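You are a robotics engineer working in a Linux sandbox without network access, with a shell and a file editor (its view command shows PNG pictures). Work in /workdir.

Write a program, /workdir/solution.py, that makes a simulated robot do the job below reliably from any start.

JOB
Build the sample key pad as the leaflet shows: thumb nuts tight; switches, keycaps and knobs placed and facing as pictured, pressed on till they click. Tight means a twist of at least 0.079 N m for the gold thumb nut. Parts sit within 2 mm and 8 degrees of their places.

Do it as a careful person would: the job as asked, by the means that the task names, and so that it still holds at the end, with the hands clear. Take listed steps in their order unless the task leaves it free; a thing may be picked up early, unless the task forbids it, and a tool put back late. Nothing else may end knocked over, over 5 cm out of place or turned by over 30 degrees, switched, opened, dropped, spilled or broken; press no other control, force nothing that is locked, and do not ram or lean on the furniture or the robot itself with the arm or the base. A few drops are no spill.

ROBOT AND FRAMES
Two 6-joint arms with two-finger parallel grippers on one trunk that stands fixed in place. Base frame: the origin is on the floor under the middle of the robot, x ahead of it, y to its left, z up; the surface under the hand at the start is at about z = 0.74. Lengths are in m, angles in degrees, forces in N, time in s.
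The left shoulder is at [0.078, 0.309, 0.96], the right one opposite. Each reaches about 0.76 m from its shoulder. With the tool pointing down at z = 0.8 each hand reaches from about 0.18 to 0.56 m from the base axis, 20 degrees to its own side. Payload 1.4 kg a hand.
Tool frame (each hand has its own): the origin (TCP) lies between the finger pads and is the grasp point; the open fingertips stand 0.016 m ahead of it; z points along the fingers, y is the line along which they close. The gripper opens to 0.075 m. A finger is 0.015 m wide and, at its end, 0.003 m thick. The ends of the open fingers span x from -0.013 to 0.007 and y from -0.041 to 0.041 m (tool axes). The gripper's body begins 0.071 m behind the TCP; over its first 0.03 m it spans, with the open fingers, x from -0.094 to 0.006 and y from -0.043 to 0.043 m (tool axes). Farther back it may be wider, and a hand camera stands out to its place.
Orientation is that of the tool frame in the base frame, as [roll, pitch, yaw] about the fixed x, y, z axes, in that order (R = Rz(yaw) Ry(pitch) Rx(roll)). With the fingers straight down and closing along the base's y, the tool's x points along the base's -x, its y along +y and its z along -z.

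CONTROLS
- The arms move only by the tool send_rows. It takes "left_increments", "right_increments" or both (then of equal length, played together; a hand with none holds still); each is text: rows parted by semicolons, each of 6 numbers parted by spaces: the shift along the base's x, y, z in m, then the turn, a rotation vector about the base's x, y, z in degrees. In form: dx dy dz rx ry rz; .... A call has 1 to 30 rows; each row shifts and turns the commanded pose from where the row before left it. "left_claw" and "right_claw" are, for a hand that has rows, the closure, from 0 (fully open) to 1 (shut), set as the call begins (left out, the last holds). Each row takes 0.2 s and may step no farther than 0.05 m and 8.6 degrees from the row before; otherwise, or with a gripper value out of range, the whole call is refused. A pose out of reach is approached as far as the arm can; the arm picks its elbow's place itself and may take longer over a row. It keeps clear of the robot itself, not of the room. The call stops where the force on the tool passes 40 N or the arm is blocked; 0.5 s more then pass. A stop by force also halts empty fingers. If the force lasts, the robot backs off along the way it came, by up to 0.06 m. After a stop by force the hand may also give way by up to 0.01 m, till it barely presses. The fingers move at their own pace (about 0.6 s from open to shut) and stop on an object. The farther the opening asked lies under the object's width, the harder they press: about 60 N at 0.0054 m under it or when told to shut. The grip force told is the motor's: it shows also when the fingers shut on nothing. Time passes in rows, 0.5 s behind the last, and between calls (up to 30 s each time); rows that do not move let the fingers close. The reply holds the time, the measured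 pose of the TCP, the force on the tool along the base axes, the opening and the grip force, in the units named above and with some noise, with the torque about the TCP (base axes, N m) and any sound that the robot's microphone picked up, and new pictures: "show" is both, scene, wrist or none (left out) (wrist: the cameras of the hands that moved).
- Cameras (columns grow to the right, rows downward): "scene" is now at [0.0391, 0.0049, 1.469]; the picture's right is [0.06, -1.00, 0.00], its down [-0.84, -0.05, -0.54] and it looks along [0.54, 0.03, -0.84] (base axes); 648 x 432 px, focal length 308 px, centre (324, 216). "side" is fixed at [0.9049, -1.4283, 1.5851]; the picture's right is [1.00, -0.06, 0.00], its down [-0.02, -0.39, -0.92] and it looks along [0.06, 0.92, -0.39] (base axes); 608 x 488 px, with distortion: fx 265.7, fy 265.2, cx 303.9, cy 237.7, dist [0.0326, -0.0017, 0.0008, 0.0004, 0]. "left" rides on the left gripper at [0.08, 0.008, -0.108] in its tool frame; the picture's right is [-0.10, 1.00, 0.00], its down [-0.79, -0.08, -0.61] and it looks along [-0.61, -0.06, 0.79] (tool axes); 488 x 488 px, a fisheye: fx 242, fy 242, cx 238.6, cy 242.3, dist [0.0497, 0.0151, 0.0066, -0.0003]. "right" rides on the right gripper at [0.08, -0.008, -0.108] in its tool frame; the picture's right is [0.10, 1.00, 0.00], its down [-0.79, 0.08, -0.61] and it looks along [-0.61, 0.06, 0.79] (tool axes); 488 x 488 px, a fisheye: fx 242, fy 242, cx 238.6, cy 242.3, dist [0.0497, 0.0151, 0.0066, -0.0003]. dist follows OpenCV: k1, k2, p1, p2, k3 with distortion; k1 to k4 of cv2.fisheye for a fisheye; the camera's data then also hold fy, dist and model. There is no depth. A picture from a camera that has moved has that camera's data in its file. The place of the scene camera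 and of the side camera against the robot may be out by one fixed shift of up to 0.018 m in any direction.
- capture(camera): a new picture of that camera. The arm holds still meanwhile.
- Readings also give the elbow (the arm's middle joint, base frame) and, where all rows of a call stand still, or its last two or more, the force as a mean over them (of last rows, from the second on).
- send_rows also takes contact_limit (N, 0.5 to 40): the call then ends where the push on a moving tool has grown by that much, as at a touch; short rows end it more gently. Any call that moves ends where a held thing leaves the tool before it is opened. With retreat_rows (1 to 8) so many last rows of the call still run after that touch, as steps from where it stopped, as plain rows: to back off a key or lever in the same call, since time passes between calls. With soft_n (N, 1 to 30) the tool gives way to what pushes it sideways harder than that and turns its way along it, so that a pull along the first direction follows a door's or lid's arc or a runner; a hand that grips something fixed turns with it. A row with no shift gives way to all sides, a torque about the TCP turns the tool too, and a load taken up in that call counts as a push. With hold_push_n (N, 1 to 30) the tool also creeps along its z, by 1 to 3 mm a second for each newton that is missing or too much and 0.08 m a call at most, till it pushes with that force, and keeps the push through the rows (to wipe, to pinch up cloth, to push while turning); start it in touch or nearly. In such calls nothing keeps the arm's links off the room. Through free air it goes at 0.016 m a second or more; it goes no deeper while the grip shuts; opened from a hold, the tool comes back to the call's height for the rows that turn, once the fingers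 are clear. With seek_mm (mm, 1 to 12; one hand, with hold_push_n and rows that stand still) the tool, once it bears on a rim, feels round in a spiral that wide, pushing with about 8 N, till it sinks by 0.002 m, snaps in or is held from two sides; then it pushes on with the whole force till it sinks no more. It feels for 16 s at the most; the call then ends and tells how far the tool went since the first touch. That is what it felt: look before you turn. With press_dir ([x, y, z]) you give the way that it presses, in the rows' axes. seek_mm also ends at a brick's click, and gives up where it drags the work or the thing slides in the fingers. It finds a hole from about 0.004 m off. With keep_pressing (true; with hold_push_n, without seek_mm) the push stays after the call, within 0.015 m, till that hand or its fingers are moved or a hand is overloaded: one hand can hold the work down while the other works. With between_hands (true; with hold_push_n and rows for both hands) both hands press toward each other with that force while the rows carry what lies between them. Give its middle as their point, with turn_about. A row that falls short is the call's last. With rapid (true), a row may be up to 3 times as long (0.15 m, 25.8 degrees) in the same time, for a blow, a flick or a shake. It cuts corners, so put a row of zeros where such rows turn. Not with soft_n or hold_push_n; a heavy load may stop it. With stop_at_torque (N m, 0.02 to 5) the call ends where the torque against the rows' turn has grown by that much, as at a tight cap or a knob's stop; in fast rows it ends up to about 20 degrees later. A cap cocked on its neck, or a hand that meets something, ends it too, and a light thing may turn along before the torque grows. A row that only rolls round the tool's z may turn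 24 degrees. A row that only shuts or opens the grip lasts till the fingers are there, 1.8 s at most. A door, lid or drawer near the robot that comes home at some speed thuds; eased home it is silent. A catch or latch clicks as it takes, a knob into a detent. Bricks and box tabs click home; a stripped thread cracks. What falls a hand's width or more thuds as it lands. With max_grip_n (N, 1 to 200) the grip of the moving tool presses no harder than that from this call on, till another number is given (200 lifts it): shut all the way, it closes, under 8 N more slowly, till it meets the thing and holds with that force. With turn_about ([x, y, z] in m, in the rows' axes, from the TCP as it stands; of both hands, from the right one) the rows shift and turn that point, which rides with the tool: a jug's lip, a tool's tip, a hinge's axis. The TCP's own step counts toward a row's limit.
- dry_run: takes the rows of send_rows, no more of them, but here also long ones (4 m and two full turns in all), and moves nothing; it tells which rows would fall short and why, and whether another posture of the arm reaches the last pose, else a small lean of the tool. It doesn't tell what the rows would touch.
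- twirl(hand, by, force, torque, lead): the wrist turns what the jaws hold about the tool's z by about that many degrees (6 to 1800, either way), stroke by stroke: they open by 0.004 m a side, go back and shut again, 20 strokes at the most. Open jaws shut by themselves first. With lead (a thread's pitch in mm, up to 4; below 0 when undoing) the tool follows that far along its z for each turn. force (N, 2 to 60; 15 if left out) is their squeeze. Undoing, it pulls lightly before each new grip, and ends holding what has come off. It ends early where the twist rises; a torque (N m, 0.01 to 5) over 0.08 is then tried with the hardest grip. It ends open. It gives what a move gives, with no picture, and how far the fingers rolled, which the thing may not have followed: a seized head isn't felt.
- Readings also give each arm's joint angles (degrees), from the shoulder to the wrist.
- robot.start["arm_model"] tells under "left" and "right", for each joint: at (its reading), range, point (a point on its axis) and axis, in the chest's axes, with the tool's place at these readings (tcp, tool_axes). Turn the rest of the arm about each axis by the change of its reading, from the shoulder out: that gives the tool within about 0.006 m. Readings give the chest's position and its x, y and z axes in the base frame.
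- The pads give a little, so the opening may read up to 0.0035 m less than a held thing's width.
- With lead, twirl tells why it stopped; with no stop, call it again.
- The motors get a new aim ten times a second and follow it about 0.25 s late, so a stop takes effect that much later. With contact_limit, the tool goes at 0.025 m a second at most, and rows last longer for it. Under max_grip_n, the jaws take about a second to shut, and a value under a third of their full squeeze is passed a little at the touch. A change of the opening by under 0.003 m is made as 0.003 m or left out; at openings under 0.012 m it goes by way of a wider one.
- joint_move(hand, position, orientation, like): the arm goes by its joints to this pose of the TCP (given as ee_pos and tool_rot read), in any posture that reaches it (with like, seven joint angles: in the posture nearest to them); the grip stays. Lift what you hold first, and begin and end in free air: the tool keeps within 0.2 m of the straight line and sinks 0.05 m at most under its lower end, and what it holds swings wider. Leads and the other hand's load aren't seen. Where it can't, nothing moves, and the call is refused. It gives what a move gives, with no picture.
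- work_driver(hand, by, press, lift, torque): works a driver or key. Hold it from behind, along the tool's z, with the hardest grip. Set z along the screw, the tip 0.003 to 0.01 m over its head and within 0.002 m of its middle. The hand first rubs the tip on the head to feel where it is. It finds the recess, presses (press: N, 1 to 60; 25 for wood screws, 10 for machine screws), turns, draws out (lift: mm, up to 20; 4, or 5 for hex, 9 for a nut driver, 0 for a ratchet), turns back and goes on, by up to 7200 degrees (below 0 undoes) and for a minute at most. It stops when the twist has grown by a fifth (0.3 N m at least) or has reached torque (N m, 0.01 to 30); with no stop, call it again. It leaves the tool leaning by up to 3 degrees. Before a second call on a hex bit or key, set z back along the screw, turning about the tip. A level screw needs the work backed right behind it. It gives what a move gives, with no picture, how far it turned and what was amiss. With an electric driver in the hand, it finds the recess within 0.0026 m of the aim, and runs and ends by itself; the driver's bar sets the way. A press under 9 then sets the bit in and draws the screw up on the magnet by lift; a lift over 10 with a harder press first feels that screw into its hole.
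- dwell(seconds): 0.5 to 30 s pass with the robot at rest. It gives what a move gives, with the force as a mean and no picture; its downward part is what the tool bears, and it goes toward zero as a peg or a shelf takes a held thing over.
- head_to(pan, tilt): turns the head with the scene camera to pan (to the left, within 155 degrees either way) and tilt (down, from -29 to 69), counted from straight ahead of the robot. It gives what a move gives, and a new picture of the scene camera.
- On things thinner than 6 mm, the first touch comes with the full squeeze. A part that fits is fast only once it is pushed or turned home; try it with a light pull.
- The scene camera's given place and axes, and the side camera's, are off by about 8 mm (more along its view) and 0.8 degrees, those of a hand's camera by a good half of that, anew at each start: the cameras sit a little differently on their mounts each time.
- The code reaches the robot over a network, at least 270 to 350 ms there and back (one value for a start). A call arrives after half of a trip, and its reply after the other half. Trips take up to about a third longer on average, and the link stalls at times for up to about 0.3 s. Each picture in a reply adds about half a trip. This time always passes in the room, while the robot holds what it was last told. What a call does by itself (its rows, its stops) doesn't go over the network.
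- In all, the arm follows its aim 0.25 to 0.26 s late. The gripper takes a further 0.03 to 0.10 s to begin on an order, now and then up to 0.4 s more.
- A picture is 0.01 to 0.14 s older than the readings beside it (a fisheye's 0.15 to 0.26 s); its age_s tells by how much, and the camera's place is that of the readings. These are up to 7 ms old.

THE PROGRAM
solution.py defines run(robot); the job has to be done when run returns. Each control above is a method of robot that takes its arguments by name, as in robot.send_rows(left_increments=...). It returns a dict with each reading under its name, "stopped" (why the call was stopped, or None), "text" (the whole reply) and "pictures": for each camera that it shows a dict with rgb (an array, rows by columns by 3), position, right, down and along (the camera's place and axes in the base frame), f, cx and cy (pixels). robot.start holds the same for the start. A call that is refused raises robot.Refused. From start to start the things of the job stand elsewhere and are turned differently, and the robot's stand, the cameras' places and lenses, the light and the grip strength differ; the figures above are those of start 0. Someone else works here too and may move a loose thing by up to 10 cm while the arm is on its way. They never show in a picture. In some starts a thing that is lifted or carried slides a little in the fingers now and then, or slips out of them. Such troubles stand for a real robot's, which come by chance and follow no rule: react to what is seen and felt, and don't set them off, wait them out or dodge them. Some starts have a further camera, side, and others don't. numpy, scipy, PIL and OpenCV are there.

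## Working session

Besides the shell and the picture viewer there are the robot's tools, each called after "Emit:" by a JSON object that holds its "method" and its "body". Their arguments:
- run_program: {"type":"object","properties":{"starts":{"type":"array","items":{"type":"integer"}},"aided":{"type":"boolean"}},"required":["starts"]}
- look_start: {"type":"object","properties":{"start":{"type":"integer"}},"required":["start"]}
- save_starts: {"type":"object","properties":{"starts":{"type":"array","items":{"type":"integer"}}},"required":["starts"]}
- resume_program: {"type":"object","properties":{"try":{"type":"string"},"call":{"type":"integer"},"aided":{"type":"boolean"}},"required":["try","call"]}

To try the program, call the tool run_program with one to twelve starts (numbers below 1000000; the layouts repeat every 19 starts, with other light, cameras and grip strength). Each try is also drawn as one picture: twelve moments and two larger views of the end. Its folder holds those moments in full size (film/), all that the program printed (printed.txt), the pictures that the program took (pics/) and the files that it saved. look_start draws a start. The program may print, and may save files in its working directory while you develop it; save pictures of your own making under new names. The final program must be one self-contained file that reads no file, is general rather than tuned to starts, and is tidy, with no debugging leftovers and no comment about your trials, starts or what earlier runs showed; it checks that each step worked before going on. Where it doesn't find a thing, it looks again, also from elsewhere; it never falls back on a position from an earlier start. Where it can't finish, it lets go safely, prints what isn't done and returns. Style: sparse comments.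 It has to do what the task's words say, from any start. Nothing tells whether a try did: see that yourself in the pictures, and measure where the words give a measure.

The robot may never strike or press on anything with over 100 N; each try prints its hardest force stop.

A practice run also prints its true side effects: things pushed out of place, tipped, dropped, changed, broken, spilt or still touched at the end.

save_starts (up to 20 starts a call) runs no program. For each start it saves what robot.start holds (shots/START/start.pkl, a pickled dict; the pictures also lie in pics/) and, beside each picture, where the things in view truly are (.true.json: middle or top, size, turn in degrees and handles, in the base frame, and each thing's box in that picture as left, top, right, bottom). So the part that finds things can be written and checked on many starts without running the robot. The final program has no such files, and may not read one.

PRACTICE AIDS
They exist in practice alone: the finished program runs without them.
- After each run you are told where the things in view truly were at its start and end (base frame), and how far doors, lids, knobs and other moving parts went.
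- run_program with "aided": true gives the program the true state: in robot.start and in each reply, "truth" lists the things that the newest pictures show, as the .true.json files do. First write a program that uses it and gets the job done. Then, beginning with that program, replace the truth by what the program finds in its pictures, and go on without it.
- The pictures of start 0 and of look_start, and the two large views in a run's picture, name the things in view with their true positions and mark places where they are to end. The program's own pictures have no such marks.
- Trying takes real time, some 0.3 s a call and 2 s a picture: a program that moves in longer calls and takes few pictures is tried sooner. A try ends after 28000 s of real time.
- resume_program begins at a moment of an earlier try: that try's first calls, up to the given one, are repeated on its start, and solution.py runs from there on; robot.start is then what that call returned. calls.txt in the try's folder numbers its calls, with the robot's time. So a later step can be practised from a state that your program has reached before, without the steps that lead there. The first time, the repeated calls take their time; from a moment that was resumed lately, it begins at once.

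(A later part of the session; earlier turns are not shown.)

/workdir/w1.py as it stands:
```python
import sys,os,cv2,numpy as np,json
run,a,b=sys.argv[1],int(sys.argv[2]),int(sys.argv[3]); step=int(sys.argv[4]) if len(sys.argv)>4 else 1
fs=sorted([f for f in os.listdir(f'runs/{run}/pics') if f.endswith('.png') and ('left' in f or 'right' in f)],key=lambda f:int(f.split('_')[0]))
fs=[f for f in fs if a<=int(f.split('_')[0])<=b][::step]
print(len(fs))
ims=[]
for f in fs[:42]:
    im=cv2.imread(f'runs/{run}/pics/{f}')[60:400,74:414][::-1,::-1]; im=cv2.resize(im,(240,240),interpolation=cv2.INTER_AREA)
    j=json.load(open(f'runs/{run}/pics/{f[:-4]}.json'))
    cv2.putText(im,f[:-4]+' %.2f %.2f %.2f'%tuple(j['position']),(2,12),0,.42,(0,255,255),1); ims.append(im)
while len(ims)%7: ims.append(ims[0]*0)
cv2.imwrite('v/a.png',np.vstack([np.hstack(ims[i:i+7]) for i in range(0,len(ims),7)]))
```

View /workdir/v/b.png

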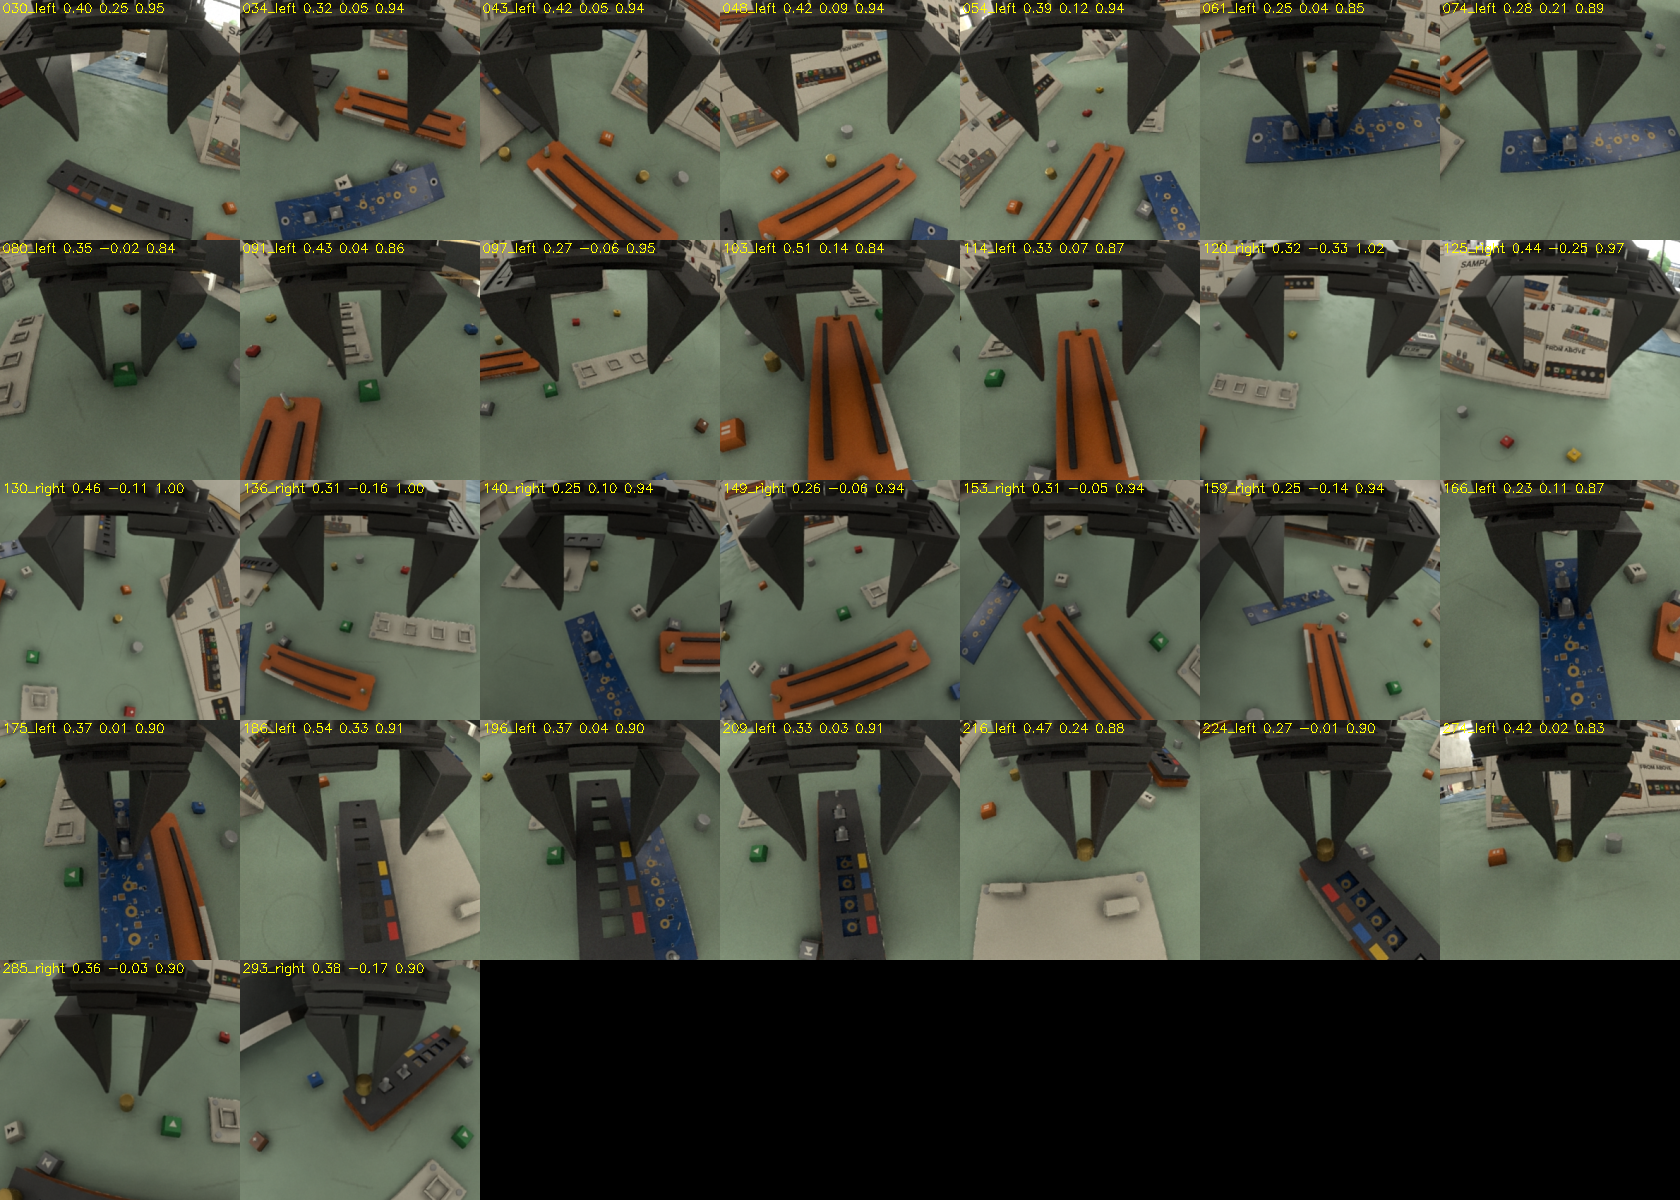

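View /workdir/v/c.png

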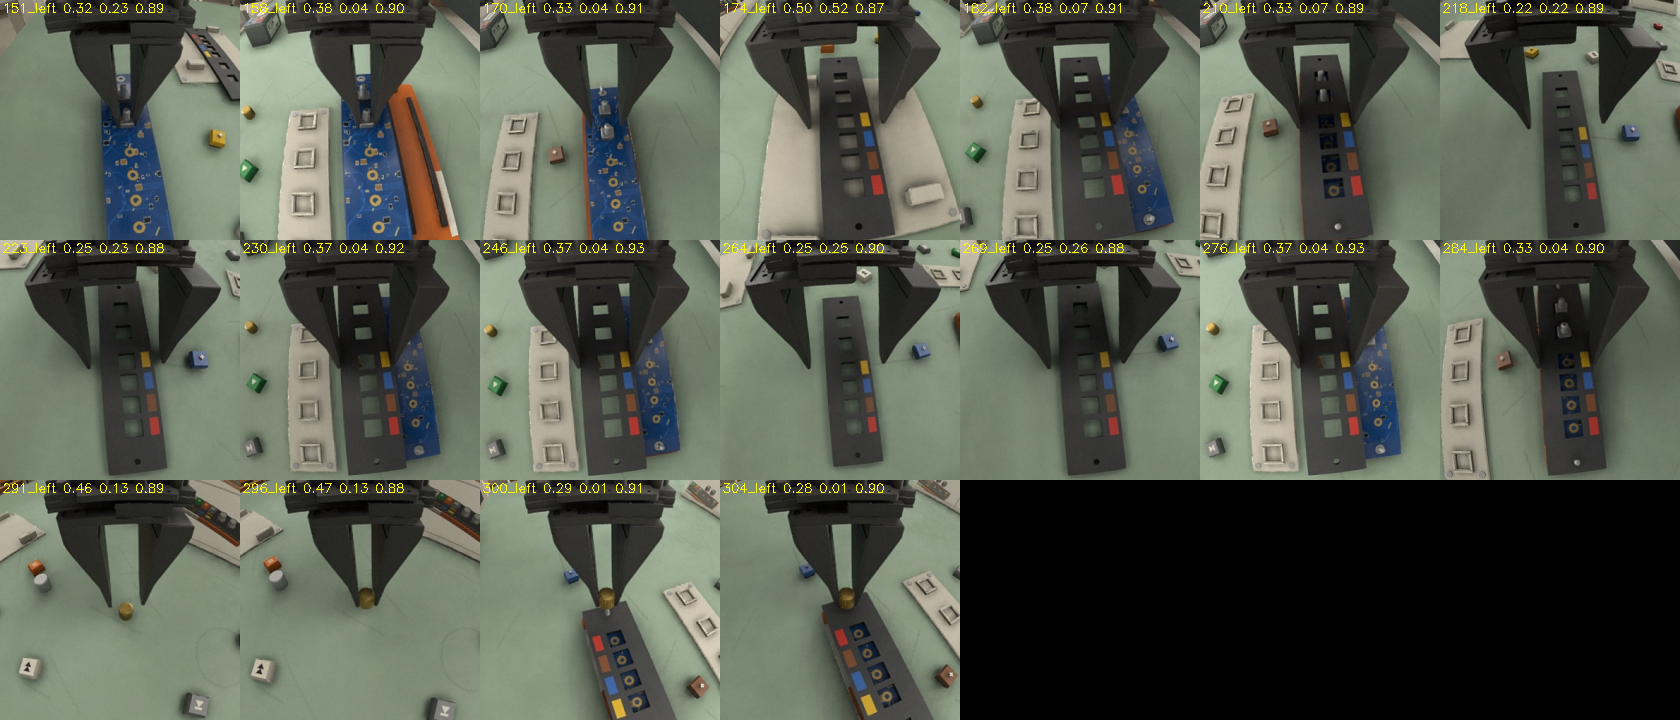

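View /workdir/v/a.png

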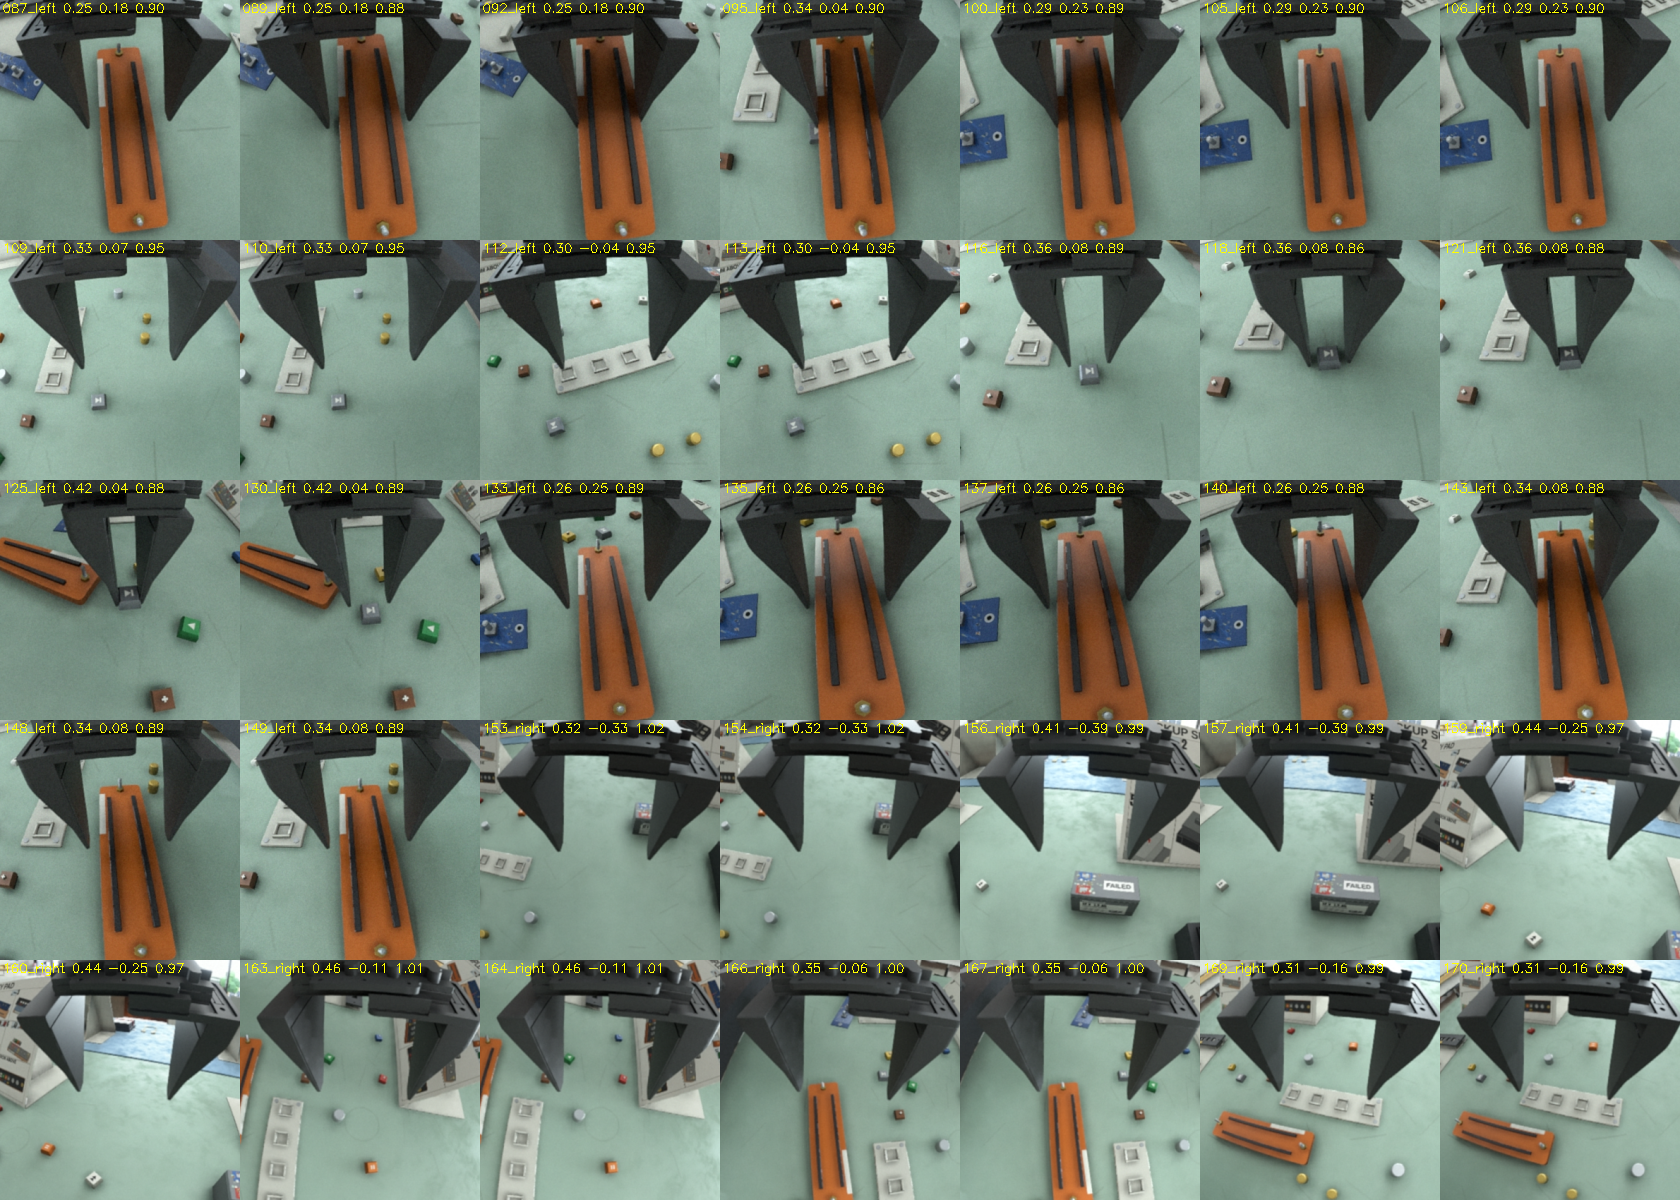

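```bash
cd /workdir; python3 w1.py 076_start287 640 774 1; cmp solution.py final_075.py && echo same; grep -n "#" solution.py | cut -c1-150
```

```text
51
same
94:# ---------------------------------------------------------------- shapes (drawn in mm)
274:# ---------------------------------------------------------------- pictures
453:# ---------------------------------------------------------------- arms
596:                step = np.r_[(step[:3] / n).round(4), (step[3:] / n).round(2)]  # the robot keeps no more digits
761:# ---------------------------------------------------------------- calibration
821:# ---------------------------------------------------------------- the bench from above
826:LEAFLET = .65  # beyond this, what is white may be the upright leaflet
828:# Against the bench: log brightness, log red over green, log blue over green.
979:# ---------------------------------------------------------------- the parts
988:# In mm: the heights of its middle, of the fingertips on it and of its top, and its width where it is gripped.
989:# In degrees: the turn between grips, and the tilts at which it can lie. In N: its weight.
1121:        if self.kind == 'switch' and self.T is not None and tilt_of(self.T) > 120:  # it may show only its black foot
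1143:        if toward < 0:  # the socket in its underside shows dark
1181:        thin = self.kind == 'plate' and T[2, 3] < TABLE + .004 and tilt_of(T) < 3  # a raised finger would pass over it
1204:# ---------------------------------------------------------------- finding things
1208:SIDE = .52  # shelves may stand farther out than this, unless parts lie there
1530:# ---------------------------------------------------------------- picking up and putting down
1533:FEEL = .007  # how far from its believed height the fingertips feel for the floor
1534:SIGHT = np.linspace([2, 0, 9], [80, 0, -108], 20)[2:17] * MM  # from a part in the fingers to the camera
1624:        if thing.tipped and tilt_of(thing.T) > 165:  # on its head, it can be rolled over any of its sides
1735:            narrow = thing.long and attempt > 1  # a finger may be standing on something beside it
1781:        tilt = 3 if thing.spec.period == 90 else .3  # the fingers hide what would tell the tilt of a round part
1825:                self.put(arm, landing, .006 if thing.long else .02)  # a small part may stick out of the fingers
1829:# ---------------------------------------------------------------- building the key pad
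1831:# In mm: the heights on the base at which a part sits home and at which it meets the rim of its place,
1832:# how far off it is set on that rim to feel its height, and how near it has to be to go in.
1837:DOUBT = 3.6  # mm by which a picture may misjudge a height
1838:BENT = np.radians(38)  # an elbow straighter than this is too vague for fitting parts
1840:TIGHT, WRIST_FRICTION = .079, .065  # N m
1998:        sigma[3] /= 6  # so narrow a thing shows little of its roll
2086:        shy = axes[:, 0] * (kind == 'cap')  # away from the cap before it
2173:        start = start @ pose([(inv(start) @ [*axis, 1])[0] + .001, 0, 0])  # the nut in the middle of the pads
```

View /workdir/v/a.png

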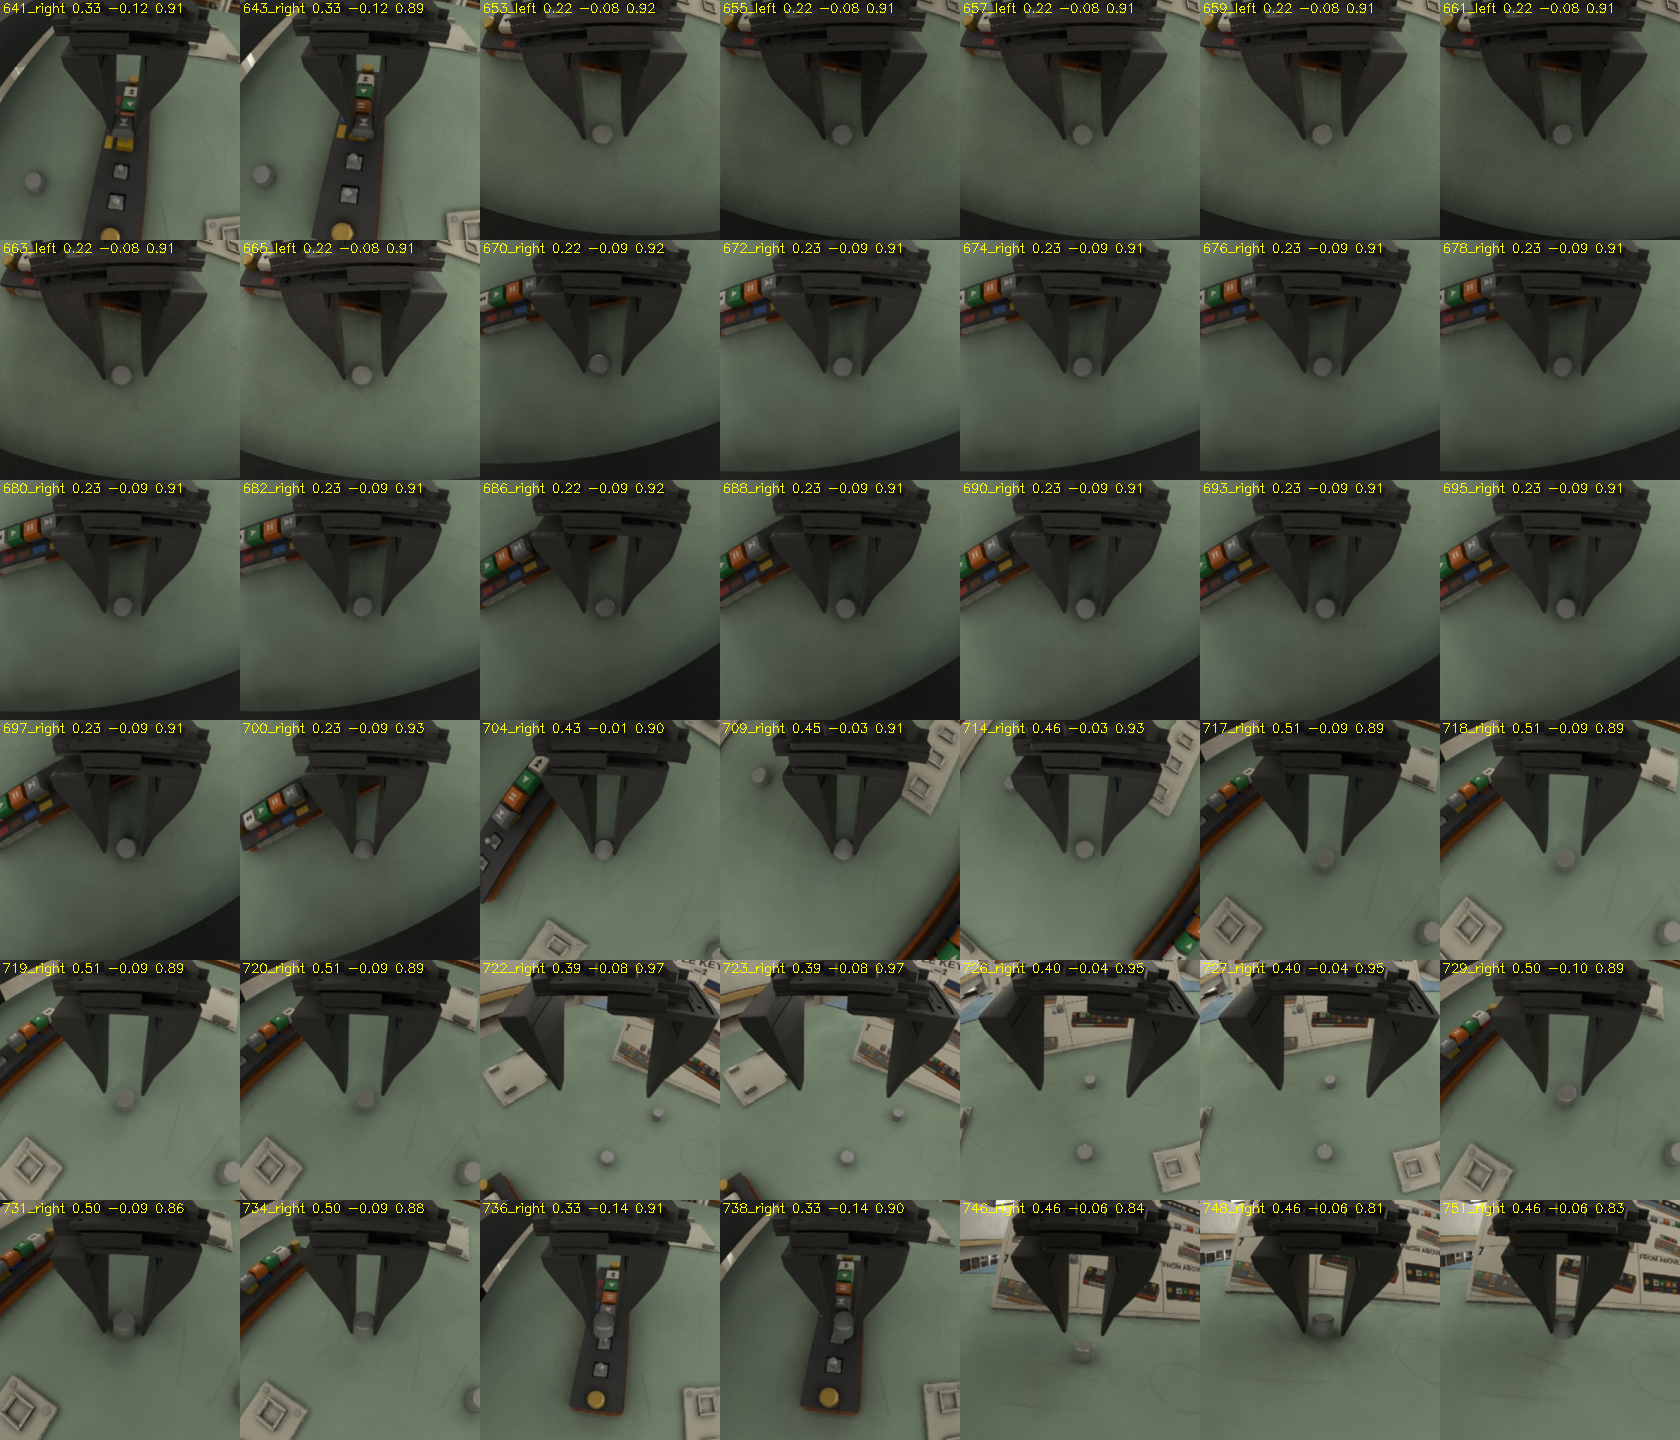

